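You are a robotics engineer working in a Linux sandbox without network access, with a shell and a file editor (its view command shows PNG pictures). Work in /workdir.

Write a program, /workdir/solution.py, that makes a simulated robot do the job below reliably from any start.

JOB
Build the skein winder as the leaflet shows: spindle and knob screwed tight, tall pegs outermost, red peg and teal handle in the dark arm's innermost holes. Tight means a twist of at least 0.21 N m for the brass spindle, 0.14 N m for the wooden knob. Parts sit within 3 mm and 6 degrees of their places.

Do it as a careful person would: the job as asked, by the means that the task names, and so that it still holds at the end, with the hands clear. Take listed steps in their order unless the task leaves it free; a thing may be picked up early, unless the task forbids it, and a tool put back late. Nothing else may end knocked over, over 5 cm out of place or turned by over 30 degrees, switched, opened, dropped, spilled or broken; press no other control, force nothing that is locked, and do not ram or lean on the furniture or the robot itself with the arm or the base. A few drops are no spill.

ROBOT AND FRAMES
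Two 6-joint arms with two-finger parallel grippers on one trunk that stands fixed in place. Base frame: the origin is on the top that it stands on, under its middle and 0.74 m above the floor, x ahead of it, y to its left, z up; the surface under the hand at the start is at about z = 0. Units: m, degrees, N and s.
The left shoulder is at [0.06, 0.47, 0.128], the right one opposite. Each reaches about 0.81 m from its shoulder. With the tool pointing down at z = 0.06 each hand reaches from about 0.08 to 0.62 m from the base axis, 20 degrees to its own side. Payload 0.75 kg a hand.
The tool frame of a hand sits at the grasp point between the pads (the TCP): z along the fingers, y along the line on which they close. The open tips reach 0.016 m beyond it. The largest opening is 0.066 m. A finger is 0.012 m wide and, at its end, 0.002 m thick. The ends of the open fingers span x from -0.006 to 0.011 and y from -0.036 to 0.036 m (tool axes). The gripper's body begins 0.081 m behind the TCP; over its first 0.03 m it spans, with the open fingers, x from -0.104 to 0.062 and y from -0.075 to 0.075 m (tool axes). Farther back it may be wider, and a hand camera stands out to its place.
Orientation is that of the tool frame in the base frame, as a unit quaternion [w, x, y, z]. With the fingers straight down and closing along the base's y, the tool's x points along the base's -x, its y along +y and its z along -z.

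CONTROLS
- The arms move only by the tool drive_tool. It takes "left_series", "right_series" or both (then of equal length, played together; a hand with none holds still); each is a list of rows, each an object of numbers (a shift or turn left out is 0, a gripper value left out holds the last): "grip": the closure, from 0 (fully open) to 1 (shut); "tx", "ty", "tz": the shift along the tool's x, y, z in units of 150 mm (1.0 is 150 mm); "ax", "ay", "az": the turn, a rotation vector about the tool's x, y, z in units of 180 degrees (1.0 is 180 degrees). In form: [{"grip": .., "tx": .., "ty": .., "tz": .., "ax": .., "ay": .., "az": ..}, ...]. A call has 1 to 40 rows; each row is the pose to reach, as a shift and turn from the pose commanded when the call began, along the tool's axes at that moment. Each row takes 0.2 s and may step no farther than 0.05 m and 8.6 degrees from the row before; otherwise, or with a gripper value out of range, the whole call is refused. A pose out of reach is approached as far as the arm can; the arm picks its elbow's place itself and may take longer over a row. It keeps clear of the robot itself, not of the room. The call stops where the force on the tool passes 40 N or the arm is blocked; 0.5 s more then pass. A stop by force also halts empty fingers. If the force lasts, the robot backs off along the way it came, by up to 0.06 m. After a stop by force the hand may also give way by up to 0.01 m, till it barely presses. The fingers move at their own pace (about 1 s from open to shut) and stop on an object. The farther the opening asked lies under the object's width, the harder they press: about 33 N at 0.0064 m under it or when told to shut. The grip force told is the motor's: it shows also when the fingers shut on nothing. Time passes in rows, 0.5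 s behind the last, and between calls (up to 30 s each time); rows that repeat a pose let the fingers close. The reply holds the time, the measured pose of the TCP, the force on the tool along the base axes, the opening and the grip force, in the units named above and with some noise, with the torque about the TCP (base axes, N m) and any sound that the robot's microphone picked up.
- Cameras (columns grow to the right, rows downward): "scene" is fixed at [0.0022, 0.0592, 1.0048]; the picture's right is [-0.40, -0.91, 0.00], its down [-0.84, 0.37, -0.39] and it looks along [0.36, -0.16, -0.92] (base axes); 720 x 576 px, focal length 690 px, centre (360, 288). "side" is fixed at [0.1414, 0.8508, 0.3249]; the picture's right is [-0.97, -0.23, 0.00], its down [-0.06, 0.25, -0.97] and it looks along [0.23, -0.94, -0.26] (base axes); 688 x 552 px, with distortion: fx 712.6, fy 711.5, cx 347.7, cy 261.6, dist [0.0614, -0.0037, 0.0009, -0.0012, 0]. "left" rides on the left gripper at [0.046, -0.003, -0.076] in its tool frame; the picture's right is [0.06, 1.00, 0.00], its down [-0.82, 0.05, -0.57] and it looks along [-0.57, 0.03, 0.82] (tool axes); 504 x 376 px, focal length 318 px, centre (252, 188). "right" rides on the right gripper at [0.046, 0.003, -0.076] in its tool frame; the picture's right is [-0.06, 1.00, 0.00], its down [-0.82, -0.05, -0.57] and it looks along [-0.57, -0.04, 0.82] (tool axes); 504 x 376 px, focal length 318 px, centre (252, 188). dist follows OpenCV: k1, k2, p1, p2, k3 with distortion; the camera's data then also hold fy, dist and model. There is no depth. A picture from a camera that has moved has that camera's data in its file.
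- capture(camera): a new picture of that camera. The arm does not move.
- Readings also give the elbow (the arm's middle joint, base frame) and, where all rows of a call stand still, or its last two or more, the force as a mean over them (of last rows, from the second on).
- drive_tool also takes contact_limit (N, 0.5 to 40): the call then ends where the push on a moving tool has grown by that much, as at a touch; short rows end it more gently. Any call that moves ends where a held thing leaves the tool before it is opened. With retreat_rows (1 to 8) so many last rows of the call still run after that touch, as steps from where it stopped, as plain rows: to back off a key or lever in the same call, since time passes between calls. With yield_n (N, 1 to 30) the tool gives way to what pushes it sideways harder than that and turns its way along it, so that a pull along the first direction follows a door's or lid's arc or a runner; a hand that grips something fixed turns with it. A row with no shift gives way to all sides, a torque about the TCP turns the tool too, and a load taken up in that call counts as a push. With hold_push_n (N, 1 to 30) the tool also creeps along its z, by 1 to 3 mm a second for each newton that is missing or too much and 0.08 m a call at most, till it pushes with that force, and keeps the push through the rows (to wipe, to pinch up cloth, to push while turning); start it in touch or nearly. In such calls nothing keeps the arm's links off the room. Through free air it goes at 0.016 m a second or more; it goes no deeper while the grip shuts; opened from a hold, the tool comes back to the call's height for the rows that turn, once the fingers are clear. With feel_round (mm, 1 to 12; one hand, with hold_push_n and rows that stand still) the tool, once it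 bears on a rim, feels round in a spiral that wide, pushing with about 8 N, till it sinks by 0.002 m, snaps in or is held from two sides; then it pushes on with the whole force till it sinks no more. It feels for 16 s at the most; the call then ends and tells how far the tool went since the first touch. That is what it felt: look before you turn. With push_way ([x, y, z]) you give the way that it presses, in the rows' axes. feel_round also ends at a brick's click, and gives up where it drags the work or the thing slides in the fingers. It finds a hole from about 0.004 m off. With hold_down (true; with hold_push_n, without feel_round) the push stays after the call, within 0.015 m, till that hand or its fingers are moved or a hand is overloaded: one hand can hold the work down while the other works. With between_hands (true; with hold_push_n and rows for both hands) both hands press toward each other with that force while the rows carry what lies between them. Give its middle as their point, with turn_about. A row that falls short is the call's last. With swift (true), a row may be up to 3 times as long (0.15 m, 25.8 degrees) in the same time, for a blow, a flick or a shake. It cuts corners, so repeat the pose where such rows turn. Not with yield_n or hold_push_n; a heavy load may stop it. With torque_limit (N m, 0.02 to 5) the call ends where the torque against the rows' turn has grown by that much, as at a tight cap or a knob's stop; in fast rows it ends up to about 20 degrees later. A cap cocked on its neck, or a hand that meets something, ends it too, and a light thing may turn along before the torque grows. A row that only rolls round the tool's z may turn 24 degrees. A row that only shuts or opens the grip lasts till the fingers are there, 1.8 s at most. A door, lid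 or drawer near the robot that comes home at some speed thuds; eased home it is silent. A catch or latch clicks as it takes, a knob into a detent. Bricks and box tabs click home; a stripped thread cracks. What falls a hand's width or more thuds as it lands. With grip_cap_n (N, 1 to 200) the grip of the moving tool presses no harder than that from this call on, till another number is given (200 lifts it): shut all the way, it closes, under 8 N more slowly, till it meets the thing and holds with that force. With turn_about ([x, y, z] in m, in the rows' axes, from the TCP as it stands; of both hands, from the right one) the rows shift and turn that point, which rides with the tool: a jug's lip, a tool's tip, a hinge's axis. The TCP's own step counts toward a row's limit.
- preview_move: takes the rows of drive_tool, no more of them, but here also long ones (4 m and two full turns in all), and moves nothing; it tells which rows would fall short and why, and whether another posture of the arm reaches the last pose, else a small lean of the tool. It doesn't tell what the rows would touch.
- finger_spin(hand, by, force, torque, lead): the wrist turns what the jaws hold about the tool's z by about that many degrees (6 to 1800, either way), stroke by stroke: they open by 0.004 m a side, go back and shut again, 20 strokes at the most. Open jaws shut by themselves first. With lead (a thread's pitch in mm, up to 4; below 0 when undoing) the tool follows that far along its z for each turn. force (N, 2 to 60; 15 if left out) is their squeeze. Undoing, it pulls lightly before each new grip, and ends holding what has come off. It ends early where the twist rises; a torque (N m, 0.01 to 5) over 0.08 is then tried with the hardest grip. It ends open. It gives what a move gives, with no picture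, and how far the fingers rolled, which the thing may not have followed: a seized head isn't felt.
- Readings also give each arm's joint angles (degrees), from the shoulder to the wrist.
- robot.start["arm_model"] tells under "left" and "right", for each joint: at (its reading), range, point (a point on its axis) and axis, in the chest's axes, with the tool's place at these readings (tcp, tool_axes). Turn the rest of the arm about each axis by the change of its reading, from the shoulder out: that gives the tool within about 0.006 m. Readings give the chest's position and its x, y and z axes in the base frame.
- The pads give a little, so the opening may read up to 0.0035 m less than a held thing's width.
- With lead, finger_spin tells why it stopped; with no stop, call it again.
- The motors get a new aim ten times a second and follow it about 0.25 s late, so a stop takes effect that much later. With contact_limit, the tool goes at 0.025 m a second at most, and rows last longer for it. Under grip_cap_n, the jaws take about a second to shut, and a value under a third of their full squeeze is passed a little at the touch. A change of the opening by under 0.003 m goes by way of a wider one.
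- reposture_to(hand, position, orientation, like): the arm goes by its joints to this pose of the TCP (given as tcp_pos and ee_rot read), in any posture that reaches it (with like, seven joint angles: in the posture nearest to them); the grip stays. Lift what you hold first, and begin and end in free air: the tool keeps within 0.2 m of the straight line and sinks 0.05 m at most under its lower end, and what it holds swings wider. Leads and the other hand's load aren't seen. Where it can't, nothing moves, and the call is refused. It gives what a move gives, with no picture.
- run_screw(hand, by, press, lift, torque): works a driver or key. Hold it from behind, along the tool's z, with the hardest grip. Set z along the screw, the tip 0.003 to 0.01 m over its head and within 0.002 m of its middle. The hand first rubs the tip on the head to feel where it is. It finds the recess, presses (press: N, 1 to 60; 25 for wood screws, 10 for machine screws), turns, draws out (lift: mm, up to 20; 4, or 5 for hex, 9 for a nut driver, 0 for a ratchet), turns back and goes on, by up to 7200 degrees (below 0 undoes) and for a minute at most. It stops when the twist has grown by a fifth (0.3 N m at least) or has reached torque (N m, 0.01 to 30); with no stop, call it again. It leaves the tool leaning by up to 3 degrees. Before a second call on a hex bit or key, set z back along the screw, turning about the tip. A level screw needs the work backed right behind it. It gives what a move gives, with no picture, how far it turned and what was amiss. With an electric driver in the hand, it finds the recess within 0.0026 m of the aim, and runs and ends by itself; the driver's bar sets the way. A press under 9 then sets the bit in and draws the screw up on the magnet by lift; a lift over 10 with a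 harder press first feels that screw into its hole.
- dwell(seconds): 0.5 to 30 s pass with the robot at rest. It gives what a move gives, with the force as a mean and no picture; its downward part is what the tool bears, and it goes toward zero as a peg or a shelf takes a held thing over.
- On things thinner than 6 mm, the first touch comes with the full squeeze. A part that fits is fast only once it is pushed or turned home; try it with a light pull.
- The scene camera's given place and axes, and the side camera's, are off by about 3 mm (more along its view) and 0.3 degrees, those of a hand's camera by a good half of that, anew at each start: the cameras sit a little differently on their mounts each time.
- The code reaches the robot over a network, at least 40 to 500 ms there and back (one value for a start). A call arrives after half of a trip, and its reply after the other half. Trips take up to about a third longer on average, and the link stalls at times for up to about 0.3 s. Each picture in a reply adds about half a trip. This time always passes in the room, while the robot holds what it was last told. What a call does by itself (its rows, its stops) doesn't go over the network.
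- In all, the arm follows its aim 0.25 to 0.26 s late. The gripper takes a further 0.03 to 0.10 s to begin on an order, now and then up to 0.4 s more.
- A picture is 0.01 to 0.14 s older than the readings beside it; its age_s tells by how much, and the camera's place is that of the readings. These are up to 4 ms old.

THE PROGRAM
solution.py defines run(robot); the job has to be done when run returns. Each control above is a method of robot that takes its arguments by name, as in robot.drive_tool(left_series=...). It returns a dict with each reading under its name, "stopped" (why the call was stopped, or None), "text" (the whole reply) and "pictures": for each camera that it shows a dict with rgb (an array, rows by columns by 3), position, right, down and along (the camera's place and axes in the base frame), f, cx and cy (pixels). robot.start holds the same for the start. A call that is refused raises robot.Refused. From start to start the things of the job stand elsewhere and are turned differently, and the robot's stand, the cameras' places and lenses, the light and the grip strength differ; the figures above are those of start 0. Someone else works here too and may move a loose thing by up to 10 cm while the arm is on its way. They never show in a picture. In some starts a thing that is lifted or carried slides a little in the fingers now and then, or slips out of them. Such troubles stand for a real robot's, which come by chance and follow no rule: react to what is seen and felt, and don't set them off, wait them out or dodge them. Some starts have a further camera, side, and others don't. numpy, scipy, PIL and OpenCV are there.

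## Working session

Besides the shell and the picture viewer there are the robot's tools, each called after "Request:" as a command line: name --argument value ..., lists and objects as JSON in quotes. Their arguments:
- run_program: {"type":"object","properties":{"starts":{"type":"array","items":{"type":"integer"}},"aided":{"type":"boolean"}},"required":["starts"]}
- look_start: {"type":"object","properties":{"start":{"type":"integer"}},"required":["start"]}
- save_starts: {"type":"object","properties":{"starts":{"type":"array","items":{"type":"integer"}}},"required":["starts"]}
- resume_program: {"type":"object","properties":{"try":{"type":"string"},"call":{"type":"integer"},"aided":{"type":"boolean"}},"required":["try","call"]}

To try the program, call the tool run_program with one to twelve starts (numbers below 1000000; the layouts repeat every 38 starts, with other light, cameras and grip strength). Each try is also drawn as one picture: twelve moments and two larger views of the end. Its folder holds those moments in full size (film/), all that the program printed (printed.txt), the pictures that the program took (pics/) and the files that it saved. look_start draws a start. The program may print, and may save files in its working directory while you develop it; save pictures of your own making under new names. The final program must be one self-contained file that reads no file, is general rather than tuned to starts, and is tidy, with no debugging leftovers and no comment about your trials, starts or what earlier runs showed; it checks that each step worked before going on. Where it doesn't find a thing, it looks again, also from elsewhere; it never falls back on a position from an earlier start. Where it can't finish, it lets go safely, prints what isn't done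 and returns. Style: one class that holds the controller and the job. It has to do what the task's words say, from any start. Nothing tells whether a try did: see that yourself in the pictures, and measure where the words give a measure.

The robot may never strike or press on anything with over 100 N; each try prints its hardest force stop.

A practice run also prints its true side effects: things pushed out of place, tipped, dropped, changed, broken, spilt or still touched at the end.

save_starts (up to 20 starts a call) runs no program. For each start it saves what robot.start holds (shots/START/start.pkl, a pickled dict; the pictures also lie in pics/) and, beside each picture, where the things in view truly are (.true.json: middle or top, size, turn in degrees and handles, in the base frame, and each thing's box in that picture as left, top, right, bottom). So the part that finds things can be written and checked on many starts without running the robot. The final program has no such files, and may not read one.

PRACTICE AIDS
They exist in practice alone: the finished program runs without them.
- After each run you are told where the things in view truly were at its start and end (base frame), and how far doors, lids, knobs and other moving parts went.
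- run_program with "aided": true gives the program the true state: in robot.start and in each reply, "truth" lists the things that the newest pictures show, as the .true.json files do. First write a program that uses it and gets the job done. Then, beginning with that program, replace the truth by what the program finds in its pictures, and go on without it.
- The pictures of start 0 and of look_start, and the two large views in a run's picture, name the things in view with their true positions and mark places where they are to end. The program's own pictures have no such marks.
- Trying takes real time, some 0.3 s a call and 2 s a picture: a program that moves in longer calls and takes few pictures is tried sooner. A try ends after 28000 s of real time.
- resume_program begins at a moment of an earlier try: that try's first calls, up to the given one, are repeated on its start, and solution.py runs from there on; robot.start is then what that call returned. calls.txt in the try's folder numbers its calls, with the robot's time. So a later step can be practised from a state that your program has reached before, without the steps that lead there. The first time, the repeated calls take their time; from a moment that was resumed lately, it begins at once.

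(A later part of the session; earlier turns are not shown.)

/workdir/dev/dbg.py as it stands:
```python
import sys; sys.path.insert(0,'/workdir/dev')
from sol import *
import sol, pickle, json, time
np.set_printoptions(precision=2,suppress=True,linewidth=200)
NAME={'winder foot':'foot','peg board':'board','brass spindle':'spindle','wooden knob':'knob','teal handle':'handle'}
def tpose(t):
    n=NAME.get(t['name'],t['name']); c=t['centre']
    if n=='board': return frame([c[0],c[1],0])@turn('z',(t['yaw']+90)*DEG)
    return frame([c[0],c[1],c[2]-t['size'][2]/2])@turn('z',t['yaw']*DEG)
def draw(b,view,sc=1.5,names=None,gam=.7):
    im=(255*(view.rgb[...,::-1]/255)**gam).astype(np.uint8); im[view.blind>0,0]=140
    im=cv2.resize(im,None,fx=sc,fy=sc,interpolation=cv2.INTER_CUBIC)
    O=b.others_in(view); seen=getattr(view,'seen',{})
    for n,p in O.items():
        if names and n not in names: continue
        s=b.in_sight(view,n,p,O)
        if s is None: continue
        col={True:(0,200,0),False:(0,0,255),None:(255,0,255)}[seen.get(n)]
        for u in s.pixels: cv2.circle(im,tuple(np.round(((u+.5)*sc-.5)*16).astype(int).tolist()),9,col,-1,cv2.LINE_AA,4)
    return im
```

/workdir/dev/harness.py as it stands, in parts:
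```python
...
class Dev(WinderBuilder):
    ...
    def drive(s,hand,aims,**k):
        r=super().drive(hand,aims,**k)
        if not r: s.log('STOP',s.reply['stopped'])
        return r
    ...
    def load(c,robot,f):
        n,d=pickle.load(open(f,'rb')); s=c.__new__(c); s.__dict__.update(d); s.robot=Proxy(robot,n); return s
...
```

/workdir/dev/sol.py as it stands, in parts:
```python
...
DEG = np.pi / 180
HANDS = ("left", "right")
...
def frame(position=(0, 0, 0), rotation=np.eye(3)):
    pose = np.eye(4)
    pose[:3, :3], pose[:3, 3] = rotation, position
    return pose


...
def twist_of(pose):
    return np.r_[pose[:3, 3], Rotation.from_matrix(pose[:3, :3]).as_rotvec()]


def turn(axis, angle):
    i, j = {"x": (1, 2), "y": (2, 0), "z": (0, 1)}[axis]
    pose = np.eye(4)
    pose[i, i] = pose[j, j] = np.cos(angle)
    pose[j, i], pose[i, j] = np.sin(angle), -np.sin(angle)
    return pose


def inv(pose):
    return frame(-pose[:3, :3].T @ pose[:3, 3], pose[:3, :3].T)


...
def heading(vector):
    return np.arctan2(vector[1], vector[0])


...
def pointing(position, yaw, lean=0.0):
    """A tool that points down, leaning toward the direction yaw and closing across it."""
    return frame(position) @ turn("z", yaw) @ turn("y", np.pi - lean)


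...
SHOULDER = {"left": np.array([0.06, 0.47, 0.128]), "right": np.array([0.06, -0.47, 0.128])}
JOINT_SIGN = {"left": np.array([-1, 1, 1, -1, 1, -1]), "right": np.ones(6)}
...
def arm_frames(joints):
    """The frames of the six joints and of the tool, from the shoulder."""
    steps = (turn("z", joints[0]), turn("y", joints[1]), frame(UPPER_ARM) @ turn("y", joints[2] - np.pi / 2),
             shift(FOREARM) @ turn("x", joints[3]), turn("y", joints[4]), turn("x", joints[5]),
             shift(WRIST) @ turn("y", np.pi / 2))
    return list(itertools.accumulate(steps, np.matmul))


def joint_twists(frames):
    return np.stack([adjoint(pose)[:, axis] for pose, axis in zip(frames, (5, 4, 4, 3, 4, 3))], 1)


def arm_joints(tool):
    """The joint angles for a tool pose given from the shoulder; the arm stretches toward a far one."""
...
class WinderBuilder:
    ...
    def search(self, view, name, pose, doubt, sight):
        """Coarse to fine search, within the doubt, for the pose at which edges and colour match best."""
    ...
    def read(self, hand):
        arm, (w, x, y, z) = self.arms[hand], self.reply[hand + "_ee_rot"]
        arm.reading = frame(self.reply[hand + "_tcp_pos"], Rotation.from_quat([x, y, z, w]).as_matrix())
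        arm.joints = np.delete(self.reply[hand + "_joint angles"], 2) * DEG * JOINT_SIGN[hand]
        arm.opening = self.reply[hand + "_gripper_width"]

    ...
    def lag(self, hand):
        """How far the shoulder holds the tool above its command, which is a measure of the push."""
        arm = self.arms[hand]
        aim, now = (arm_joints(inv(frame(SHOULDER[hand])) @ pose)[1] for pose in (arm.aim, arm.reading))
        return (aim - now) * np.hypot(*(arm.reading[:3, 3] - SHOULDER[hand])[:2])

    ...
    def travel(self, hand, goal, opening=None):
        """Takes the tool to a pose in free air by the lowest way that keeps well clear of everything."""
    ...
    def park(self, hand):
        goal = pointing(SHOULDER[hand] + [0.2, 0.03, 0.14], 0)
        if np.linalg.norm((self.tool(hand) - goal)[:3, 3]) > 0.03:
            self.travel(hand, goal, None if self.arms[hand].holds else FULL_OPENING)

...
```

Request:
run_program --starts '[19]' --aided true

```text
start 19: the program ran to its end; ended at 111 s after 58 calls; force stops 0; side effects: none; picture: runs/028_start19/film.png
truly, at the start (base frame, m): winder foot middle [0.424, 0.021, 0.01], turned -129.0 degrees; cross foot middle [0.288, 0.155, 0.01], turned 0.0 degrees; nylon washer middle [0.205, -0.285, 0.028], turned -73.0 degrees; nylon washer middle [0.225, -0.352, 0.028], turned -73.0 degrees; pale arm middle [0.397, 0.215, 0.008], turned -4.0 degrees; dark arm middle [0.437, 0.328, 0.008], turned -15.0 degrees; tall peg middle [0.404, -0.205, 0.057], turned -73.0 degrees; tall peg middle [0.42, -0.257, 0.057], turned -73.0 degrees; tall peg middle [0.435, -0.31, 0.057], turned -73.0 degrees; tall peg middle [0.362, -0.275, 0.057], turned -73.0 degrees; red peg middle [0.257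, -0.415, 0.007], turned 34.0 degrees; teal handle middle [0.262, -0.053, 0.034], turned 149.0 degrees; brass spindle middle [0.605, -0.344, 0.034], turned -36.0 degrees; wooden knob middle [0.202, -0.124, 0.01], turned -160.0 degrees; yellow bird middle [0.388, 0.503, 0.04], turned -90.0 degrees; slotted arch middle [0.443, 0.477, 0.035], turned -90.0 degrees
truly, at the end (base frame, m): winder foot middle [0.424, 0.021, 0.01], turned -129.0 degrees; cross foot middle [0.288, 0.155, 0.01], turned 0.0 degrees; nylon washer middle [0.205, -0.285, 0.028], turned -73.0 degrees; nylon washer middle [0.225, -0.352, 0.028], turned -73.0 degrees; pale arm middle [0.397, 0.215, 0.008], turned -4.0 degrees; dark arm middle [0.437, 0.328, 0.008], turned -15.0 degrees; tall peg middle [0.404, -0.205, 0.057], turned -73.0 degrees; tall peg middle [0.42, -0.257, 0.057], turned -73.0 degrees; tall peg middle [0.435, -0.31, 0.057], turned -73.0 degrees; tall peg middle [0.362, -0.275, 0.057], turned -73.0 degrees; red peg middle [0.257, -0.415, 0.007], turned 34.0 degrees; teal handle middle [0.262, -0.053, 0.034], turned 149.0 degrees; brass spindle middle [0.605, -0.344, 0.034], turned -36.0 degrees; wooden knob middle [0.202, -0.124, 0.01], turned -160.0 degrees; roof frame middle [0.298, 0.477, 0.025], turned -90.0 degrees; yellow bird middle [0.388, 0.503, 0.04], turned -90.0 degrees
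```

```bash
cd /workdir; cat runs/028_start19/log.txt | sed -E 's/ +/ /g'
```

```text
6 zero p [117. 109.4 176. ] q [84.4 42.7 35.2 90.1 0. ] F [1.3, 7.7, 1.9]
7 roll p [116.9 109.3 174.9] q [84.4 42.6 35.5 89.9 1.7] F [1.0, 12.3, 4.1]
8 roll p [116.5 109.3 175.4] q [84.4 42.6 35.4 90. 0.4] F [1.3, 12.6, 4.4]
9 roll p [116.9 109.4 176.7] q [84.4 42.6 35.2 90. 1.9] F [-0.4, -7.6, -3.9]
10 roll p [116.4 109.3 180.1] q [84.4 42.6 34.6 90.5 0.4] F [0.0, 0.2, 0.0]
11 roll p [116.4 109.3 180.2] q [84.4 42.6 34.6 90.5 1.9] F [-0.1, -9.5, -3.8]
12 roll p [116.3 109.3 176.3] q [84.4 42.6 35.3 90.1 0.5] F [0.9, 6.2, 0.9]
13 roll p [116.3 109.5 176.4] q [84.4 42.6 35.3 90. 1.5] F [0.8, 7.1, 2.3]
14 roll p [116.3 109.1 181.6] q [84.4 42.6 34.3 90.7 0.2] F [-2.0, -8.2, -3.3]
15 ty p [115.3 109.6 184.6] q [84.5 42.7 33.6 91.1 0.2] F [-1.6, -14.4, -5.3]
16 ty p [115.3 109.7 184.5] q [84.5 42.7 33.6 91.2 0.1] F [-1.5, -13.2, -5.8]
17 ty p [115.3 109.7 184.5] q [84.5 42.7 33.5 91.2 0.1] F [0.0, -5.5, -1.7]
18 ty p [115. 109.2 183.2] q [84.5 42.8 33.7 91.2 0.1] F [0.5, 5.7, 3.1]
19 ty p [115.1 109.5 182.2] q [84.5 42.8 33.9 91. 0.1] F [1.4, 5.7, 3.6]
20 ty p [115.5 109.4 180.1] q [84.5 42.8 34.2 90.8 0. ] F [-1.8, -10.7, -4.9]
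21 ty p [115.6 109.4 180.1] q [84.5 42.8 34.2 90.8 0. ] F [0.3, -3.6, -0.9]
22 ty p [115.6 109.5 180.1] q [84.5 42.8 34.2 90.8 0. ] F [0.7, -2.9, -0.8]
23 tyS p [115.6 109.5 180.1] q [84.5 42.8 34.2 90.8 0. ] F [-0.5, -2.6, -1.2]
24 tyS p [115.6 109.5 180.1] q [84.5 42.8 34.2 90.8 0. ] F [0.1, -3.4, -1.0]
25 tyS p [115.6 109.5 180.1] q [84.5 42.8 34.2 90.8 0. ] F [-0.2, -2.3, -0.6]
26 tyS p [115.6 109.6 180.1] q [84.5 42.8 34.2 90.8 0. ] F [0.5, -3.2, -1.9]
27 tyS p [115.6 109.6 180.1] q [84.5 42.8 34.2 90.8 0. ] F [-0.6, -2.2, -0.6]
28 tyS p [115.6 109.6 180.1] q [84.5 42.8 34.1 90.8 0. ] F [-0.9, -2.1, -1.1]
29 tyS p [115.6 109.6 180.1] q [84.5 42.8 34.1 90.8 0. ] F [-0.3, -2.1, -0.2]
30 tyS p [115.6 109.7 180.1] q [84.5 42.8 34.1 90.8 0. ] F [-0.1, -1.4, -0.3]
31 ay p [115.7 109.6 181.6] q [84.5 42.8 33.9 91. 0. ] F [-1.2, -11.7, -4.4]
32 ay p [115.7 109.7 181.7] q [84.5 42.8 33.8 91. 0. ] F [-0.5, -11.4, -4.8]
33 ay p [115.5 109.6 183.3] q [84.5 42.8 33.5 91.2 0. ] F [-1.6, -13.5, -5.2]
34 ay p [115.6 109.7 183.4] q [84.5 42.9 33.5 91.2 0. ] F [-0.7, -11.7, -4.1]
35 ay p [115.6 109.7 183.4] q [84.5 42.9 33.4 91.2 0. ] F [-0.7, -11.2, -3.6]
36 ay p [115.6 109.8 183.4] q [84.5 42.9 33.4 91.2 0. ] F [-1.8, -9.8, -3.2]
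37 ay p [115.6 109.8 183.4] q [84.5 42.9 33.4 91.3 0. ] F [-0.7, -9.3, -2.1]
38 ay p [115.6 109.9 183.4] q [84.5 42.9 33.3 91.3 0. ] F [-0.7, -8.4, -3.1]
39 ay p [115.6 109.9 183.4] q [84.5 42.9 33.3 91.3 0. ] F [-0.6, -7.6, -2.5]
40 ay p [115.6 109.9 183.4] q [84.5 42.9 33.3 91.3 0. ] F [0.0, -6.7, -2.0]
41 tx p [115.5 109.7 179.3] q [84.5 43. 34. 90.9 0. ] F [0.7, 9.5, 3.4]
42 tx p [115.5 109.7 179.2] q [84.4 43. 34. 90.9 0. ] F [0.8, 8.5, 3.2]
43 tx p [115.5 109.6 179.1] q [84.4 43. 34.1 90.9 0. ] F [1.0, 8.1, 3.4]
44 tx p [115.5 109.6 179. ] q [84.4 42.9 34.1 90.9 0. ] F [0.3, 7.9, 2.6]
45 tx p [115.6 109.5 178.9] q [84.4 42.9 34.1 90.9 0. ] F [0.9, 8.2, 3.8]
46 tx p [115.6 109.5 178.9] q [84.4 42.9 34.2 90.9 0. ] F [1.1, 7.2, 2.3]
47 tx p [115.6 108.7 173.9] q [84.4 42.9 35.1 90.5 0. ] F [0.9, 7.2, 0.9]
48 tx p [115.6 108.6 174.2] q [84.4 42.9 35.1 90.5 0. ] F [0.3, 8.1, 0.8]
49 tx p [115.7 108.6 174.4] q [84.4 42.9 35.1 90.5 0. ] F [0.7, 4.9, 0.5]
50 tx p [116. 108.7 174.6] q [84.4 42.9 35.1 90.5 0. ] F [0.5, 5.1, 0.0]
51 tz p [116. 108.7 176.3] q [84.4 42.8 34.8 90.6 0. ] F [-1.4, -9.4, -4.1]
52 tz p [115.8 108.5 181.9] q [84.4 42.8 33.8 91.4 0. ] F [-1.1, -10.7, -4.8]
53 tz p [115.9 108.8 179.8] q [84.4 42.8 34.2 91.1 0. ] F [0.9, 0.0, 0.9]
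54 tz p [115.9 108.7 179.8] q [84.4 42.8 34.2 91.1 0. ] F [0.4, 2.3, 1.4]
55 tz p [115.9 108.7 179.7] q [84.4 42.8 34.2 91.1 0. ] F [0.2, 1.7, 1.8]
56 tz p [115.9 108.5 179.6] q [84.4 42.8 34.2 91.1 0. ] F [-0.5, -4.3, -2.3]
57 tz p [116.1 108.5 178.2] q [84.4 42.9 34.4 90.9 0. ] F [1.1, 8.1, 2.6]
58 tz p [115.7 107.9 175.9] q [84.4 42.8 34.8 90.8 0. ] F [-0.3, -7.1, -4.8]
```

```bash
cd /workdir; cat > solution.py <<'E'
import sys; sys.path.insert(0,'/workdir/dev')
from harness import *
@guarded
def run(b):
    data=[]
    for h,P in (('right',(0.25,-0.08,0.17)),('left',(0.25,0.03,0.17))):
        b.park(HANDS[h=='left'])
        P=np.array(P); S=frame(SHOULDER[h]); arm=b.arms[h]
        b.travel(h,pointing(P,heading(P-SHOULDER[h]),0.0))
        a0=arm_joints(inv(S)@arm.reading)
        for j in range(5):
            for d in np.r_[np.arange(0,1.6,.25),np.arange(1.5,-1.6,-.25),np.arange(-1.5,0.1,.25)]:
                a=a0.copy(); a[j]+=d*DEG
                b.drive(h,[S@arm_frames(a)[-1]])
                data.append((h,j,a,arm.reading,arm.joints,b.reply[h+'_ft_force'],b.reply[h+'_ft_torque']))
    pickle.dump(data,open('sysid.pkl','wb'))
E
```

```text
(no output)
```

Request:
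run_program --starts '[19,0,7]' --aided true

```text
start 19: the program ran to its end; ended at 263 s after 278 calls; force stops 0; side effects: none; picture: runs/029_start19/film.png
truly, at the start (base frame, m): winder foot middle [0.424, 0.021, 0.01], turned -129.0 degrees; cross foot middle [0.288, 0.155, 0.01], turned 0.0 degrees; nylon washer middle [0.205, -0.285, 0.028], turned -73.0 degrees; nylon washer middle [0.225, -0.352, 0.028], turned -73.0 degrees; pale arm middle [0.397, 0.215, 0.008], turned -4.0 degrees; dark arm middle [0.437, 0.328, 0.008], turned -15.0 degrees; tall peg middle [0.404, -0.205, 0.057], turned -73.0 degrees; tall peg middle [0.42, -0.257, 0.057], turned -73.0 degrees; tall peg middle [0.435, -0.31, 0.057], turned -73.0 degrees; tall peg middle [0.362, -0.275, 0.057], turned -73.0 degrees; red peg middle [0.257, -0.415, 0.007], turned 34.0 degrees; teal handle middle [0.262, -0.053, 0.034], turned 149.0 degrees; brass spindle middle [0.605, -0.344, 0.034], turned -36.0 degrees; wooden knob middle [0.202, -0.124, 0.01], turned -160.0 degrees; yellow bird middle [0.388, 0.503, 0.04], turned -90.0 degrees; slotted arch middle [0.443, 0.477, 0.035], turned -90.0 degrees
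truly, at the end (base frame, m): winder foot middle [0.424, 0.021, 0.01], turned -129.0 degrees; cross foot middle [0.288, 0.155, 0.01], turned 0.0 degrees; nylon washer middle [0.205, -0.285, 0.028], turned -73.0 degrees; nylon washer middle [0.225, -0.352, 0.028], turned -73.0 degrees; pale arm middle [0.397, 0.215, 0.008], turned -4.0 degrees; dark arm middle [0.437, 0.328, 0.008], turned -15.0 degrees; tall peg middle [0.404, -0.205, 0.057], turned -73.0 degrees; tall peg middle [0.42, -0.257, 0.057], turned -73.0 degrees; tall peg middle [0.435, -0.31, 0.057], turned -73.0 degrees; tall peg middle [0.362, -0.275, 0.057], turned -73.0 degrees; red peg middle [0.257, -0.415, 0.007], turned 34.0 degrees; teal handle middle [0.262, -0.053, 0.034], turned 149.0 degrees; brass spindle middle [0.605, -0.344, 0.034], turned -36.0 degrees; wooden knob middle [0.202, -0.124, 0.01], turned -160.0 degrees; peg board middle [0.312, -0.29, 0.013], turned -73.0 degrees; skein winder leaflet middle [0.636, -0.077, 0.133], turned -92.0 degrees

start 0: the program ran to its end; ended at 314 s after 277 calls; force stops 0; side effects: none; picture: runs/029_start0/film.png
truly, at the start (base frame, m): winder foot middle [0.393, 0.073, 0.01], turned 178.0 degrees; cross foot middle [0.226, -0.002, 0.01], turned -79.0 degrees; nylon washer middle [0.28, -0.223, 0.028], turned -90.0 degrees; nylon washer middle [0.28, -0.293, 0.028], turned -90.0 degrees; pale arm middle [0.347, 0.219, 0.008], turned -173.0 degrees; dark arm middle [0.36, 0.337, 0.008], turned -177.0 degrees; tall peg middle [0.493, -0.203, 0.057], turned -90.0 degrees; tall peg middle [0.493, -0.258, 0.057], turned -90.0 degrees; tall peg middle [0.493, -0.313, 0.057], turned -90.0 degrees; tall peg middle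 [0.433, -0.258, 0.057], turned -90.0 degrees; red peg middle [0.475, -0.127, 0.024], turned -28.0 degrees; teal handle middle [0.213, -0.294, 0.034], turned 7.0 degrees; brass spindle middle [0.174, -0.169, 0.034], turned 167.0 degrees; wooden knob middle [0.335, 0.005, 0.01], turned 71.0 degrees; peg board middle [0.381, -0.258, 0.013], turned -90.0 degrees; skein winder leaflet middle [0.635, 0.009, 0.133], turned -89.0 degrees
truly, at the end (base frame, m): winder foot middle [0.393, 0.073, 0.01], turned 178.0 degrees; cross foot middle [0.226, -0.002, 0.01], turned -79.0 degrees; nylon washer middle [0.28, -0.223, 0.028], turned -90.0 degrees; nylon washer middle [0.28, -0.293, 0.028], turned -90.0 degrees; pale arm middle [0.347, 0.219, 0.008], turned -173.0 degrees; dark arm middle [0.36, 0.337, 0.008], turned -177.0 degrees; tall peg middle [0.493, -0.203, 0.057], turned -90.0 degrees; tall peg middle [0.493, -0.258, 0.057], turned -90.0 degrees; tall peg middle [0.493, -0.313, 0.057], turned -90.0 degrees; tall peg middle [0.433, -0.258, 0.057], turned -90.0 degrees; red peg middle [0.475, -0.127, 0.024], turned -28.0 degrees; teal handle middle [0.213, -0.294, 0.034], turned 7.0 degrees; brass spindle middle [0.174, -0.169, 0.034], turned 167.0 degrees; wooden knob middle [0.335, 0.005, 0.01], turned 71.0 degrees; peg board middle [0.381, -0.258, 0.013], turned -90.0 degrees; skein winder leaflet middle [0.635, 0.009, 0.133], turned -89.0 degrees

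start 7: the program ran to its end; ended at 280 s after 277 calls; force stops 0; side effects: none; picture: runs/029_start7/film.png
truly, at the start (base frame, m): winder foot middle [0.316, -0.033, 0.01], turned -82.0 degrees; cross foot middle [0.198, 0.062, 0.01], turned -108.0 degrees; nylon washer middle [0.234, -0.245, 0.028], turned -90.0 degrees; nylon washer middle [0.233, -0.315, 0.028], turned -90.0 degrees; pale arm middle [0.222, 0.221, 0.008], turned 4.0 degrees; dark arm middle [0.358, 0.356, 0.008], turned 1.0 degrees; tall peg middle [0.447, -0.225, 0.057], turned -90.0 degrees; tall peg middle [0.446, -0.28, 0.057], turned -90.0 degrees; tall peg middle [0.446, -0.335, 0.057], turned -90.0 degrees; tall peg middle [0.386, -0.28, 0.057], turned -90.0 degrees; red peg middle [0.398, -0.095, 0.024], turned 159.0 degrees; teal handle middle [0.131, -0.305, 0.034], turned -110.0 degrees; brass spindle middle [0.298, -0.421, 0.014], turned 179.0 degrees; wooden knob middle [0.136, -0.217, 0.01], turned 17.0 degrees; slotted arch middle [0.393, 0.477, 0.035], turned -90.0 degrees; yellow bird middle [0.338, 0.503, 0.04], turned -90.0 degrees
truly, at the end (base frame, m): winder foot middle [0.316, -0.033, 0.01], turned -82.0 degrees; cross foot middle [0.198, 0.062, 0.01], turned -108.0 degrees; nylon washer middle [0.234, -0.245, 0.028], turned -90.0 degrees; nylon washer middle [0.233, -0.315, 0.028], turned -90.0 degrees; pale arm middle [0.222, 0.221, 0.008], turned 4.0 degrees; dark arm middle [0.358, 0.356, 0.008], turned 1.0 degrees; tall peg middle [0.447, -0.225, 0.057], turned -90.0 degrees; tall peg middle [0.446, -0.28, 0.057], turned -90.0 degrees; tall peg middle [0.446, -0.335, 0.057], turned -90.0 degrees; tall peg middle [0.386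, -0.28, 0.057], turned -90.0 degrees; red peg middle [0.398, -0.095, 0.024], turned 159.0 degrees; teal handle middle [0.131, -0.305, 0.034], turned -110.0 degrees; brass spindle middle [0.298, -0.421, 0.014], turned 179.0 degrees; wooden knob middle [0.136, -0.217, 0.01], turned 17.0 degrees; peg board middle [0.334, -0.28, 0.013], turned -90.0 degrees; skein winder leaflet middle [0.597, -0.023, 0.133], turned -90.0 degrees
```

```bash
cd /workdir/dev; cat > t12.py <<'E'
from dbg import *
import matplotlib
E
python3 -c "import matplotlib" ; cat > t12.py <<'E'
from dbg import *
W,H=330,230
img=np.full((H*6,W*5,3),255,np.uint8)
r=0
for s in (19,0,7):
    D=pickle.load(open(f'/workdir/runs/029_start{s}/sysid.pkl','rb'))
    for h in HANDS:
        for j in range(5):
            rows=[d for d in D if d[0]==h and d[1]==j]
            L=[];T=[];Q=[];A=[];T2=[]
            for _,_,a,rd,q,F,Tq in rows:
                n=arm_joints(inv(frame(SHOULDER[h]))@rd); fr=arm_frames(n); tw=joint_twists(fr); p=fr[-1][:3,3]
                J=np.vstack([tw[:3]+np.cross(tw[3:].T,p).T,tw[3:]])
                tau=-J.T@np.r_[F,Tq]
                L.append((a-n)[j]/DEG); T.append(tau[j]); Q.append(n[j]/DEG); A.append(a[j]/DEG)
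            L,T,Q,A=map(np.array,(L,T,Q,A))
            k,c=np.polyfit(L,T,1)
            print(s,h,j,'K %.2f Nm/deg c %.2f  tau[%.2f %.2f] lag[%.2f %.2f] res %.2f'%(k,c,T.min(),T.max(),L.min(),L.max(),np.std(T-k*L-c)))
            o=np.array([W*j+W/2,H*r+H/2])
            cv2.polylines(img,[(o+np.c_[(A-A[0])*90,-(Q-A[0])*55]).astype(np.int32)],False,(255,0,0),1)
            cv2.polylines(img,[(o+np.c_[(A-A[0])*90,-T/np.abs(T).max()*90]).astype(np.int32)],False,(0,0,255),1)
            cv2.rectangle(img,(W*j,H*r),(W*j+W,H*r+H),(0,0,0)); cv2.putText(img,f'{s}{h[0]} q{j} {np.abs(T).max():.2f}',(W*j+3,H*r+15),0,.5,(0,0,0))
        r+=1
cv2.imwrite('/tmp/m.png',img)
E
python3 t12.py
```

```text
19 left 0 K 0.83 Nm/deg c -0.29  tau[-0.45 0.41] lag[-0.02 0.67] res 0.21
19 left 1 K 0.43 Nm/deg c 0.41  tau[-1.21 1.41] lag[-1.99 0.10] res 0.59
19 left 2 K 2.65 Nm/deg c 0.46  tau[-2.38 1.69] lag[-0.85 0.34] res 1.22
19 left 3 K 0.19 Nm/deg c 0.14  tau[-0.30 0.17] lag[-1.40 -0.49] res 0.11
19 left 4 K 2.06 Nm/deg c -0.03  tau[-1.50 1.38] lag[-0.74 0.39] res 0.49
19 right 0 K 0.05 Nm/deg c 0.03  tau[-0.56 0.51] lag[-0.53 0.23] res 0.23
19 right 1 K 0.52 Nm/deg c 0.16  tau[-1.45 0.49] lag[-1.91 -0.24] res 0.41
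19 right 2 K 4.01 Nm/deg c -0.91  tau[-2.81 1.70] lag[-0.32 0.53] res 1.22
19 right 3 K 0.19 Nm/deg c -0.13  tau[-0.28 0.25] lag[0.21 1.17] res 0.11
19 right 4 K 1.32 Nm/deg c 0.25  tau[-1.07 1.15] lag[-0.68 0.34] res 0.47
0 left 0 K 0.69 Nm/deg c 0.01  tau[-0.60 0.30] lag[-0.31 0.17] res 0.19
0 left 1 K 0.47 Nm/deg c -0.16  tau[-1.27 1.29] lag[-1.20 0.96] res 0.61
0 left 2 K 2.65 Nm/deg c -0.57  tau[-2.82 1.65] lag[-0.54 0.49] res 1.30
0 left 3 K 0.28 Nm/deg c -0.02  tau[-0.21 0.27] lag[-0.49 0.52] res 0.10
0 left 4 K 2.49 Nm/deg c -0.10  tau[-1.68 1.20] lag[-0.46 0.64] res 0.54
0 right 0 K 0.59 Nm/deg c 0.03  tau[-0.44 0.39] lag[-0.17 0.21] res 0.20
0 right 1 K 0.48 Nm/deg c 0.07  tau[-1.43 0.90] lag[-1.77 0.05] res 0.40
0 right 2 K 3.52 Nm/deg c -1.10  tau[-2.79 1.64] lag[-0.41 0.67] res 0.97
0 right 3 K 0.28 Nm/deg c -0.10  tau[-0.25 0.26] lag[0.19 0.90] res 0.10
0 right 4 K 1.22 Nm/deg c 0.54  tau[-1.02 0.94] lag[-1.00 0.09] res 0.37
7 left 0 K 0.70 Nm/deg c -0.19  tau[-0.57 0.55] lag[-0.08 0.49] res 0.22
7 left 1 K 0.52 Nm/deg c 0.40  tau[-1.06 1.00] lag[-2.05 -0.09] res 0.42
7 left 2 K 4.08 Nm/deg c -0.87  tau[-2.95 1.74] lag[-0.38 0.55] res 1.22
7 left 3 K 0.26 Nm/deg c 0.20  tau[-0.34 0.23] lag[-1.32 -0.41] res 0.11
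7 left 4 K 2.49 Nm/deg c 0.23  tau[-1.55 1.35] lag[-0.76 0.38] res 0.48
7 right 0 K 0.31 Nm/deg c 0.11  tau[-0.49 0.54] lag[-0.50 0.10] res 0.24
7 right 1 K 0.86 Nm/deg c 0.39  tau[-1.83 0.79] lag[-1.80 0.13] res 0.44
7 right 2 K 3.56 Nm/deg c -0.51  tau[-2.56 2.07] lag[-0.39 0.52] res 1.08
7 right 3 K 0.19 Nm/deg c -0.18  tau[-0.27 0.14] lag[0.17 1.09] res 0.08
7 right 4 K 1.50 Nm/deg c 0.34  tau[-1.22 1.03] lag[-0.93 0.30] res 0.33Traceback (most recent call last):
  File "<string>", line 1, in <module>
    import matplotlib
ModuleNotFoundError: No module named 'matplotlib'
```

View /tmp/m.png

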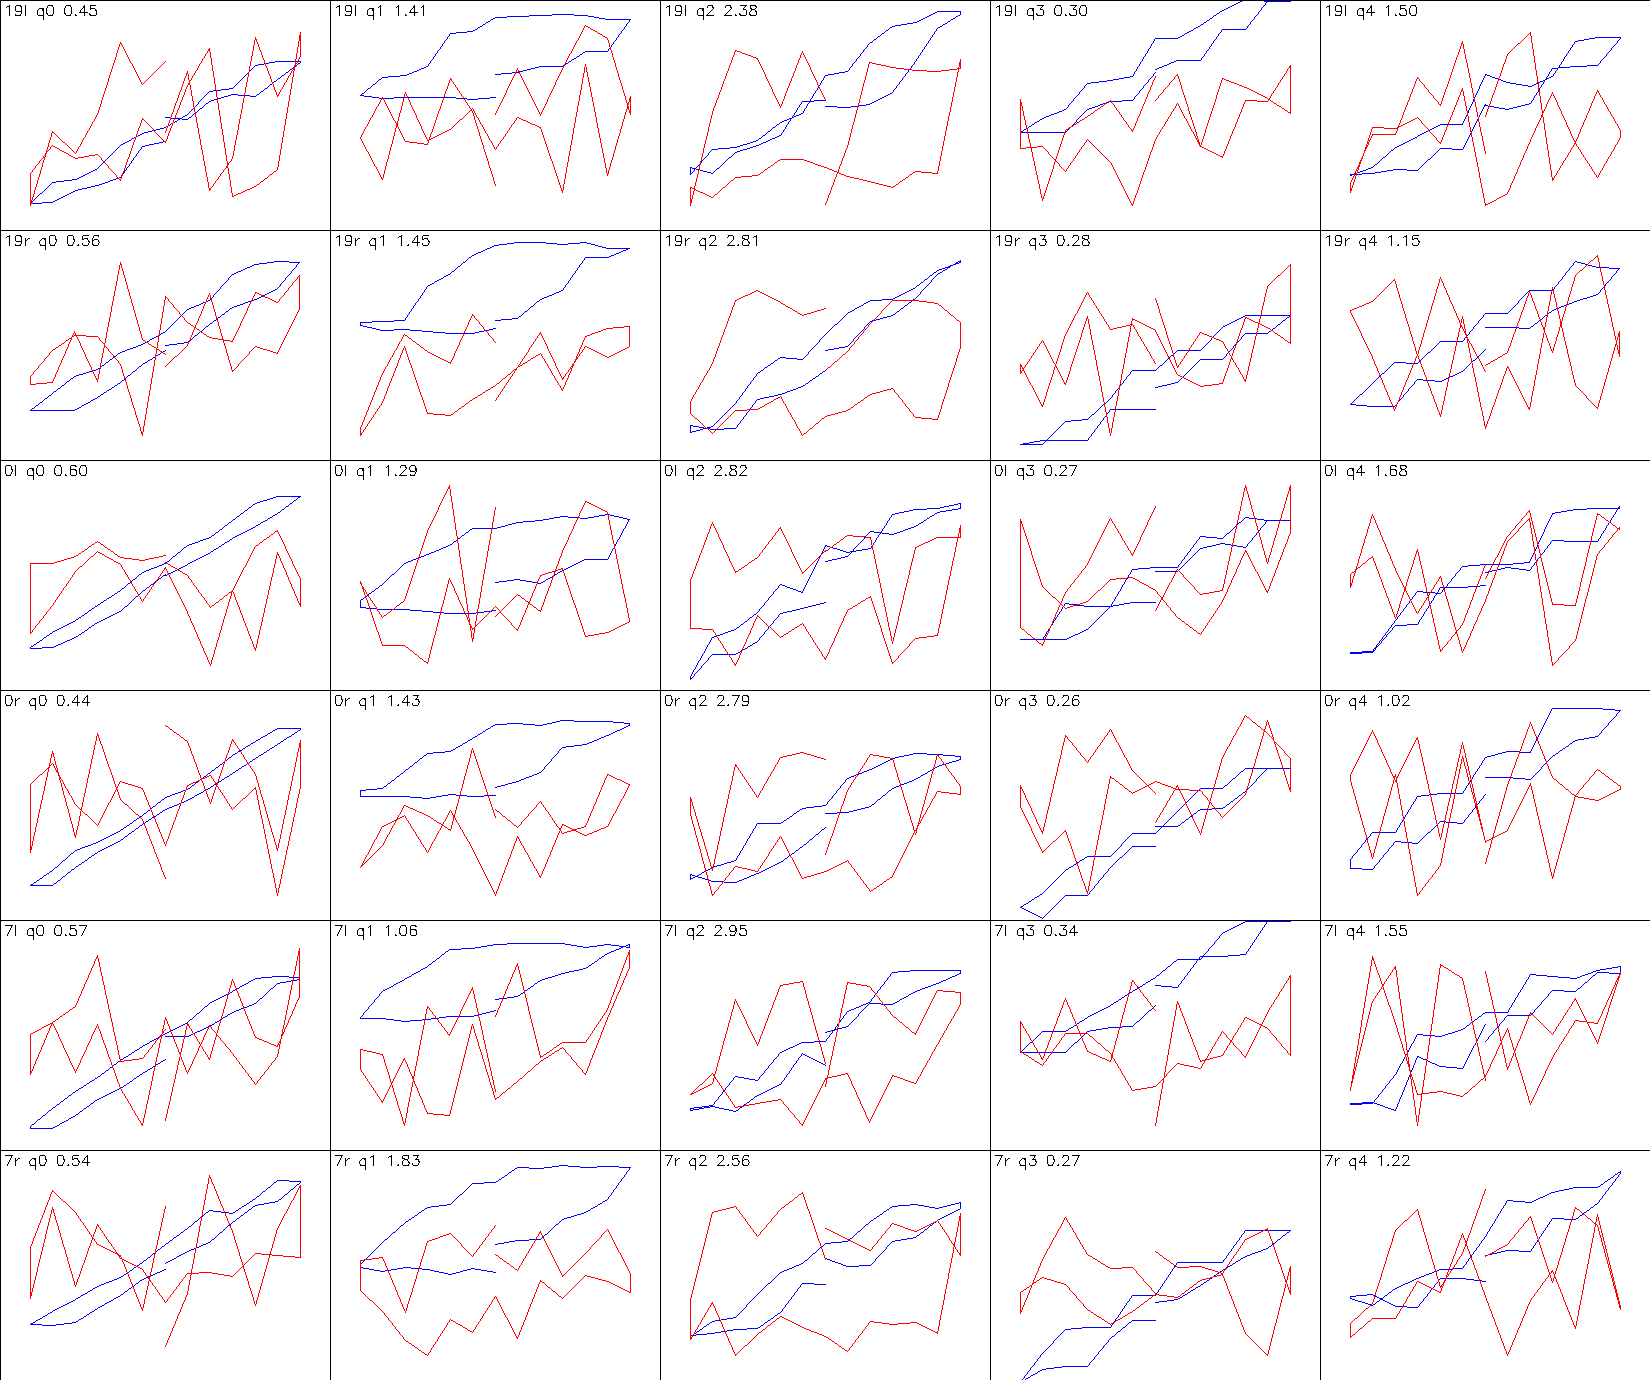

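```bash
cd /workdir/dev; cat > t13.py <<'E'
from dbg import *
np.set_printoptions(suppress=True,linewidth=150)
for s in (19,0):
    D=pickle.load(open(f'/workdir/runs/029_start{s}/sysid.pkl','rb'))
    for h in HANDS:
        L=[];W=[];TA=[]
        for _,j,a,rd,q,F,Tq in [d for d in D if d[0]==h]:
            n=arm_joints(inv(frame(SHOULDER[h]))@rd); R=turn('z',-n[0])[:3,:3]
            L.append((a-n)/DEG); W.append(np.r_[R@F,R@Tq])
            fr=arm_frames(n); tw=joint_twists(fr); p=fr[-1][:3,3]
            J=np.vstack([tw[:3]+np.cross(tw[3:].T,p).T,tw[3:]]); TA.append(-J.T@np.r_[F,Tq])
        L,W,TA=map(np.array,(L,W,TA))
        print(s,h,'q',(n/DEG).round(0),'W sd',W.std(0).round(2),'Fz range',W[:,2].min(),W[:,2].max())
        print(np.corrcoef(W.T).round(2)[[0,1,2]])
        for j in (1,2,4):
            X=np.c_[W,np.ones(len(W))]; c=np.linalg.lstsq(X,L[:,j],rcond=None)[0]
            print('  lag',j,c.round(3),'res %.2f of %.2f'%(np.std(X@c-L[:,j]),L[:,j].std()))
        if s==19 and h=='right':
            for k in range(27,54): print(L[k].round(2),W[k].round(2))
E
python3 t13.py
```

```text
19 left q [-67.  26.  66.   1.  90.  -0.] W sd [4.75 0.52 1.73 0.06 0.17 0.02] Fz range -3.9 3.8
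[[ 1.   -0.08  0.72  0.12  0.55  0.13]
 [-0.08  1.   -0.07  0.12 -0.15  0.06]
 [ 0.72 -0.07  1.   -0.01  0.76  0.12]]
  lag 1 [-0.09  0.02  0.18 -0.34  0.1  -0.06 -0.73] res 0.18 of 0.36
  lag 2 [ 0.    0.    0.08  0.3  -0.45  0.69 -0.1 ] res 0.22 of 0.24
  lag 4 [ 0.01 -0.    0.04 -0.1  -0.61 -1.   -0.13] res 0.20 of 0.21
19 right q [64. 16. 81. -1. 84.  1.] W sd [3.93 0.51 1.67 0.07 0.16 0.02] Fz range -4.1 3.0
[[ 1.    0.06  0.62 -0.19  0.43  0.15]
 [ 0.06  1.    0.05 -0.18  0.01 -0.01]
 [ 0.62  0.05  1.   -0.02  0.66  0.13]]
  lag 1 [-0.1   0.    0.23  0.2  -0.51 -0.23 -0.63] res 0.18 of 0.38
  lag 2 [ 0.02  0.03  0.   -0.31 -0.15  1.01  0.12] res 0.15 of 0.17
  lag 4 [ 0.   -0.01  0.1  -0.11 -1.07 -0.9  -0.18] res 0.17 of 0.22
[ 0.09 -0.45 -0.07  0.78  0.02 -0.26] [-5.09  0.41 -3.1   0.01 -0.27 -0.01]
[-0.12 -0.24  0.09  0.75 -0.35 -0.46] [-8.32 -0.03 -2.1   0.1  -0.24  0.01]
[-0.14 -0.33  0.18  0.72 -0.36 -0.54] [-7.01  0.72 -0.6   0.07  0.11 -0.01]
[-0.18 -0.25  0.06  0.86 -0.29 -0.44] [-6.35  0.27 -2.4   0.09 -0.11  0.  ]
[-0.15 -0.59  0.47  0.64 -0.65 -0.38] [-3.03  0.76  0.1  -0.02  0.    0.01]
[-0.2  -0.34  0.36  0.73 -0.19 -0.45] [-5.23  0.48 -0.1   0.08 -0.16 -0.01]
[-0.19 -0.25  0.28  0.77 -0.11 -0.44] [-3.68 -0.66  0.4   0.08 -0.01 -0.01]
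[-0.19 -0.25  0.27  0.77 -0.09 -0.44] [-4.16 -0.12 -0.3   0.09  0.01 -0.03]
[-0.19 -0.5   0.27  0.77 -0.09 -0.44] [-2.6  -0.14 -0.9   0.06 -0.13 -0.05]
[-0.2  -0.86  0.42  0.8  -0.3  -0.46] [ 3.27  0.13  0.1  -0.01 -0.02  0.03]
[-0.17 -1.07  0.36  0.74 -0.37 -0.42] [-0.8   0.28 -1.8  -0.03 -0.2   0.  ]
[-0.19 -1.36  0.29  0.78 -0.41 -0.44] [ 8.81 -0.08  1.5   0.06  0.22  0.  ]
[-0.19 -1.61  0.3   0.78 -0.43 -0.44] [ 3.44 -0.   -0.9   0.03 -0.12 -0.01]
[-0.1  -1.8   0.24  0.68 -0.36 -0.34] [ 5.02  0.65 -0.9  -0.07  0.12 -0.01]
[-0.1  -1.87  0.28  0.81 -0.39 -0.2 ] [ 4.95 -1.27 -1.5   0.07  0.09  0.01]
[-0.07 -1.8   0.24  0.74 -0.35 -0.15] [ 4.39  0.35 -2.8  -0.06 -0.22  0.02]
[-0.08 -1.81  0.19  0.76 -0.29 -0.17] [ 1.92 -0.29 -2.9  -0.07 -0.21  0.  ]
[-0.1  -1.45  0.21  0.78 -0.25 -0.34] [ 7.51 -0.36  1.    0.02  0.18  0.01]
[-0.09 -1.68  0.2   0.78 -0.26 -0.33] [ 4.3   0.3  -2.1  -0.02 -0.14 -0.02]
[-0.07 -1.91  0.28  0.78 -0.36 -0.31] [ 3.04 -0.31 -3.5   0.   -0.19  0.02]
[-0.07 -1.85  0.29  0.78 -0.43 -0.31] [ 3.27  0.14 -3.3  -0.03 -0.21 -0.04]
[-0.09 -1.51  0.26  0.78 -0.49 -0.33] [ 6.72  0.59 -0.4  -0.02  0.02  0.01]
[-0.09 -1.29  0.13  0.8  -0.07 -0.18] [ 9.84  0.1   1.7   0.02  0.2  -0.01]
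[-0.08 -0.99  0.02  0.61  0.11 -0.31] [ 3.76  0.49 -0.2   0.06 -0.13  0.01]
[-0.08 -0.7  -0.02  0.77  0.14 -0.33] [ 0.09  0.04 -1.2  -0.03 -0.23  0.04]
[-0.08 -0.45 -0.02  0.77  0.14 -0.33] [ 2.37 -0.3   1.7  -0.03  0.16 -0.01]
[-0.09 -0.3   0.1   0.8  -0.04 -0.34] [-2.39 -1.27 -0.6   0.08 -0.22 -0.01]
0 left q [-67.  25.  66.  -0.  89.  -0.] W sd [4.84 0.48 1.84 0.05 0.12 0.02] Fz range -3.5 3.7
[[ 1.    0.1   0.72  0.05  0.51  0.04]
 [ 0.1   1.   -0.03  0.2  -0.04 -0.03]
 [ 0.72 -0.03  1.   -0.18  0.72  0.06]]
  lag 1 [-0.09 -0.02  0.22  0.32 -0.37 -0.64  0.07] res 0.19 of 0.36
  lag 2 [-0.01 -0.02  0.04 -0.73 -0.12  0.72 -0.04] res 0.22 of 0.23
  lag 4 [ 0.01  0.05  0.06 -0.17 -1.03 -0.43  0.03] res 0.17 of 0.22
0 right q [64. 16. 81. -0. 84. -0.] W sd [3.85 0.51 1.6  0.04 0.15 0.02] Fz range -3.9 3.7
[[ 1.   -0.04  0.64 -0.13  0.47 -0.08]
 [-0.04  1.    0.06 -0.02  0.12 -0.08]
 [ 0.64  0.06  1.    0.09  0.67 -0.16]]
  lag 1 [-0.1  -0.04  0.21  0.01 -0.19 -1.05 -0.55] res 0.17 of 0.35
  lag 2 [ 0.01  0.03  0.07  0.07 -0.63  0.53  0.16] res 0.16 of 0.19
  lag 4 [ 0.01 -0.04  0.06  0.39 -0.71 -0.55 -0.24] res 0.18 of 0.20
```

```bash
cd /workdir/dev; cat > t14.py <<'E'
from dbg import *
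import re,glob
def calls(run):
    t=open(f'{run}/calls.log').read(); out={}
    for m in re.finditer(r'^(\d+) (\w+) (\{.*?\}) :: (.*?)(?=^\d+ \w+ \{|\Z)',t,re.S|re.M):
        if m[2]!='drive_tool': continue
        h='left' if 'left' in m[3] else 'right'
        g=lambda k:np.array(eval(re.search(h+k+r': (.*)',m[4])[1]))
        q=np.delete(g('_joint angles'),2)*DEG*JOINT_SIGN[h]; w=arm_frames(q)[4][:3,3]; F=g('_ft_force')
        r=np.hypot(*w[:2]); Fr=F[:2]@w[:2]/r; p=g('_tcp_pos'); rt=np.hypot(*(p-SHOULDER[h])[:2])
        out[int(m[1])]=(h,p[2],(F[2]*r-Fr*w[2])/rt,F[2],q[2]/DEG,rt)
    return out
for run in sorted(glob.glob('/workdir/runs/026_start[02]')+glob.glob('/workdir/runs/026_start30')+glob.glob('/workdir/runs/025_start8')):
    C=calls(run); part=''; first=None
    for l in open(run+'/log.txt'):
        w=l.split()
        if w[1]=='PART': part=w[2][:4]+w[3][:1]; first=True
        if len(w)>2 and w[2]=='trimmed': a=int(w[0])
        if len(w)>2 and w[2]=='sunk' and first:
            first=False; ks=[k for k in range(a-1,int(w[0])+1) if k in C]
            print(run[-2:],part,'e%.0f r%.2f'%C[ks[0]][4:],' '.join('%.0f:%.1f(%.0f)'%((C[k][1]-C[ks[-1]][1])*1000,C[k][2],C[k][3]) for k in ks))
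E
python3 t14.py
```

```text
t0 footl e77 r0.50 6:1.4(0) 5:1.0(0) 3:2.0(2) 0:6.0(5) 0:11.0(10) 0:12.6(12)
t0 crosf e91 r0.46 27:0.2(1) 26:1.1(0) 24:1.8(2) 18:3.9(3) 14:0.4(0) 8:2.2(2) 3:3.2(3) 0:10.8(11) 0:23.2(22)
t0 spinr e95 r0.44 19:0.1(-1) 19:1.8(0) 15:0.4(-0) 10:2.1(1) 5:1.6(1) 1:2.4(3) 0:16.0(16) 0:25.2(23) 0:26.5(25)
t0 firsw e91 r0.44 34:2.3(2) 34:2.3(3) 29:1.5(1) 25:2.4(2) 20:1.9(2) 15:2.4(3) 9:2.8(3) 4:3.8(4) 0:12.3(12) 0:21.7(21) 0:26.1(24)
t0 palea e41 r0.56 34:0.9(-0) 33:1.0(1) 30:1.0(-4) 25:1.4(-3) 23:1.2(2) 19:7.0(8) 9:0.3(1) 3:0.9(0) 1:9.2(12) 0:13.5(15) 0:14.4(13)
t0 darka e51 r0.55 32:2.5(3) 30:1.8(0) 28:0.1(0) 23:1.1(1) 16:1.6(0) 12:3.5(4) 6:2.3(2) 1:3.3(3) 0:12.3(14) 0:14.6(13)
t0 secow e90 r0.44 18:2.2(1) 18:2.4(1) 15:2.8(2) 10:3.0(3) 4:1.9(1) 1:6.0(6) 0:18.9(18) 0:22.5(19)
t0 knobl e58 r0.54 12:-0.2(2) 12:0.8(-1) 11:2.7(2) 4:2.4(1) 3:7.9(4) 0:8.8(7) 0:13.2(13)
t0 tallp e97 r0.38 23:0.8(-1) 23:1.3(-0) 20:3.0(2) 16:3.4(4) 11:0.6(-0) 6:2.4(3) 0:3.0(4)
t0 tallp e43 r0.52 23:1.1(2) 23:0.8(-0) 20:2.1(-0) 13:2.5(-1) 7:0.3(2) 0:1.3(3)
t0 tallp e108 r0.33 25:1.1(-0) 25:2.3(2) 20:3.0(3) 16:1.4(1) 12:2.3(2) 6:3.6(4) 0:2.8(4)
t0 tallp e44 r0.55 26:-3.3(3) 27:-0.7(-1) 30:-0.1(2) 26:2.0(-2) 20:1.8(-2) 18:2.1(-1) 13:1.4(2) 5:1.7(3) 0:6.2(9)
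t0 redp e94 r0.40 24:0.8(2) 24:1.0(0) 22:1.7(1) 14:1.3(-0) 11:3.0(2) 7:3.8(4) 4:8.2(9) 2:15.7(16) 0:22.1(22) 0:24.6(23)
t2 footr e84 r0.47 5:1.5(1) 5:1.5(1) 2:1.5(1) 0:7.9(6) 0:10.9(10)
t2 crosf e54 r0.54 17:1.1(-2) 16:0.8(-1) 15:1.9(2) 10:1.4(-0) 5:0.4(-0) 2:5.9(6) 1:10.0(10) 0:11.3(10)
t2 spinr e85 r0.46 17:2.0(1) 17:1.7(1) 15:1.2(1) 10:4.0(3) 4:1.3(1) 1:9.1(8) 1:17.9(16) 0:19.0(18)
t2 firsw e83 r0.46 35:2.4(2) 35:2.3(2) 31:2.9(2) 26:2.7(3) 21:1.8(2) 16:1.9(2) 11:2.8(3) 4:3.4(4) 0:6.6(6) 0:18.5(18)
t2 palea e63 r0.52 24:0.4(-3) 24:0.3(0) 20:0.6(-1) 16:1.1(0) 13:3.4(4) 11:8.7(8) 6:9.6(9) 2:12.4(12) 0:14.1(13)
t2 darka e55 r0.54 28:-0.3(-0) 27:-0.2(2) 25:2.3(2) 19:1.5(-1) 16:1.2(2) 11:2.5(2) 3:1.3(2) 1:9.0(10) 0:16.2(16) 0:15.4(14)
t2 secow e84 r0.45 19:2.1(2) 19:1.7(2) 14:1.0(0) 8:2.5(0) 4:2.2(2) 1:5.0(5) -0:15.6(16) 0:24.4(23)
t2 knobr e57 r0.66 5:1.6(2) 3:1.2(2) 2:2.9(4) 2:6.6(7) 2:7.4(8) 0:6.4(7) 0:8.2(9) 0:8.5(10)
30 footr e97 r0.43 8:1.7(1) 7:2.4(2) 4:1.9(2) 0:6.8(7) 0:13.3(12) 0:16.3(15)
30 crosf e38 r0.58 29:-2.5(0) 25:-4.3(-1) 27:-1.7(-1) 25:-1.5(0) 24:0.1(-0) 19:0.3(-2) 16:0.8(-1) 11:2.0(1) 7:1.7(2) 0:2.9(3) -0:12.1(12) -0:18.4(18) 0:21.3(18)
30 spinl e57 r0.54 21:0.4(-2) 19:-0.2(0) 16:0.1(-3) 13:1.7(1) 11:5.0(3) 10:10.0(9) 1:6.2(6) 0:13.6(14) 0:18.4(18) 0:18.1(17)
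30 firsw e84 r0.41 39:1.9(2) 38:1.2(1) 34:3.3(2) 31:2.9(2) 23:1.8(1) 18:3.7(3) 13:3.4(3) 7:2.5(2) 0:5.2(5) 0:19.6(18) 0:26.3(23) 0:25.9(22)
30 palea e44 r0.56 2:-5.1(-1) 1:-3.7(-1) -1:-2.9(0) 2:0.2(-1) 0:1.1(2)
30 darka e31 r0.58 20:-1.8(1) 20:-3.6(-1) 20:-1.0(-1) 22:1.5(2) 16:0.8(-2) 8:0.1(-1) 5:5.7(9) 0:4.5(8) 0:9.6(12) 0:7.8(5)
```

```bash
cd /workdir; cat > solution.py <<'E'
import sys; sys.path.insert(0,'/workdir/dev')
from harness import *
@guarded
def run(b):
    data=[]; rng=np.random.default_rng(1); h='right'
    b.park('left'); b.park(h)
    for zone in (0,1):
      b.travel(h,pointing(SHOULDER[h]+[.2,.14,0.05],0.6) if zone==0 else pointing((0.2,-0.1,0.2),1.2))
      n=0
      while n<(260 if zone==0 else 100):
        a=rng.uniform(5,75)*DEG; r=rng.uniform(.1,.22)
        P=SHOULDER[h]*[1,1,0]+[r*np.cos(a),r*np.sin(a),rng.uniform(0.02,0.14)]
        if zone: P=np.array([rng.uniform(0.0,.14),rng.uniform(-.16,.05),rng.uniform(.08,.2)]); a=heading(P-SHOULDER[h])
        T=pointing(P,a+rng.uniform(-140,140)*DEG,rng.uniform(-30,30)*DEG)
        q=arm_joints(inv(frame(SHOULDER[h]))@T)
        if (q<JOINT_RANGE[0]).any() or (q>JOINT_RANGE[1]).any(): continue
        n+=1
        t=twist_of(inv(b.arms[h].aim)@T)/ROW_UNITS
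        r=b.robot.preview_move(right_series=[dict(zip(('tx','ty','tz','ax','ay','az'),t.tolist()))])
        data.append((zone,T,q,r['text']))
    pickle.dump(data,open('self.pkl','wb'))
E
```

```text
(no output)
```

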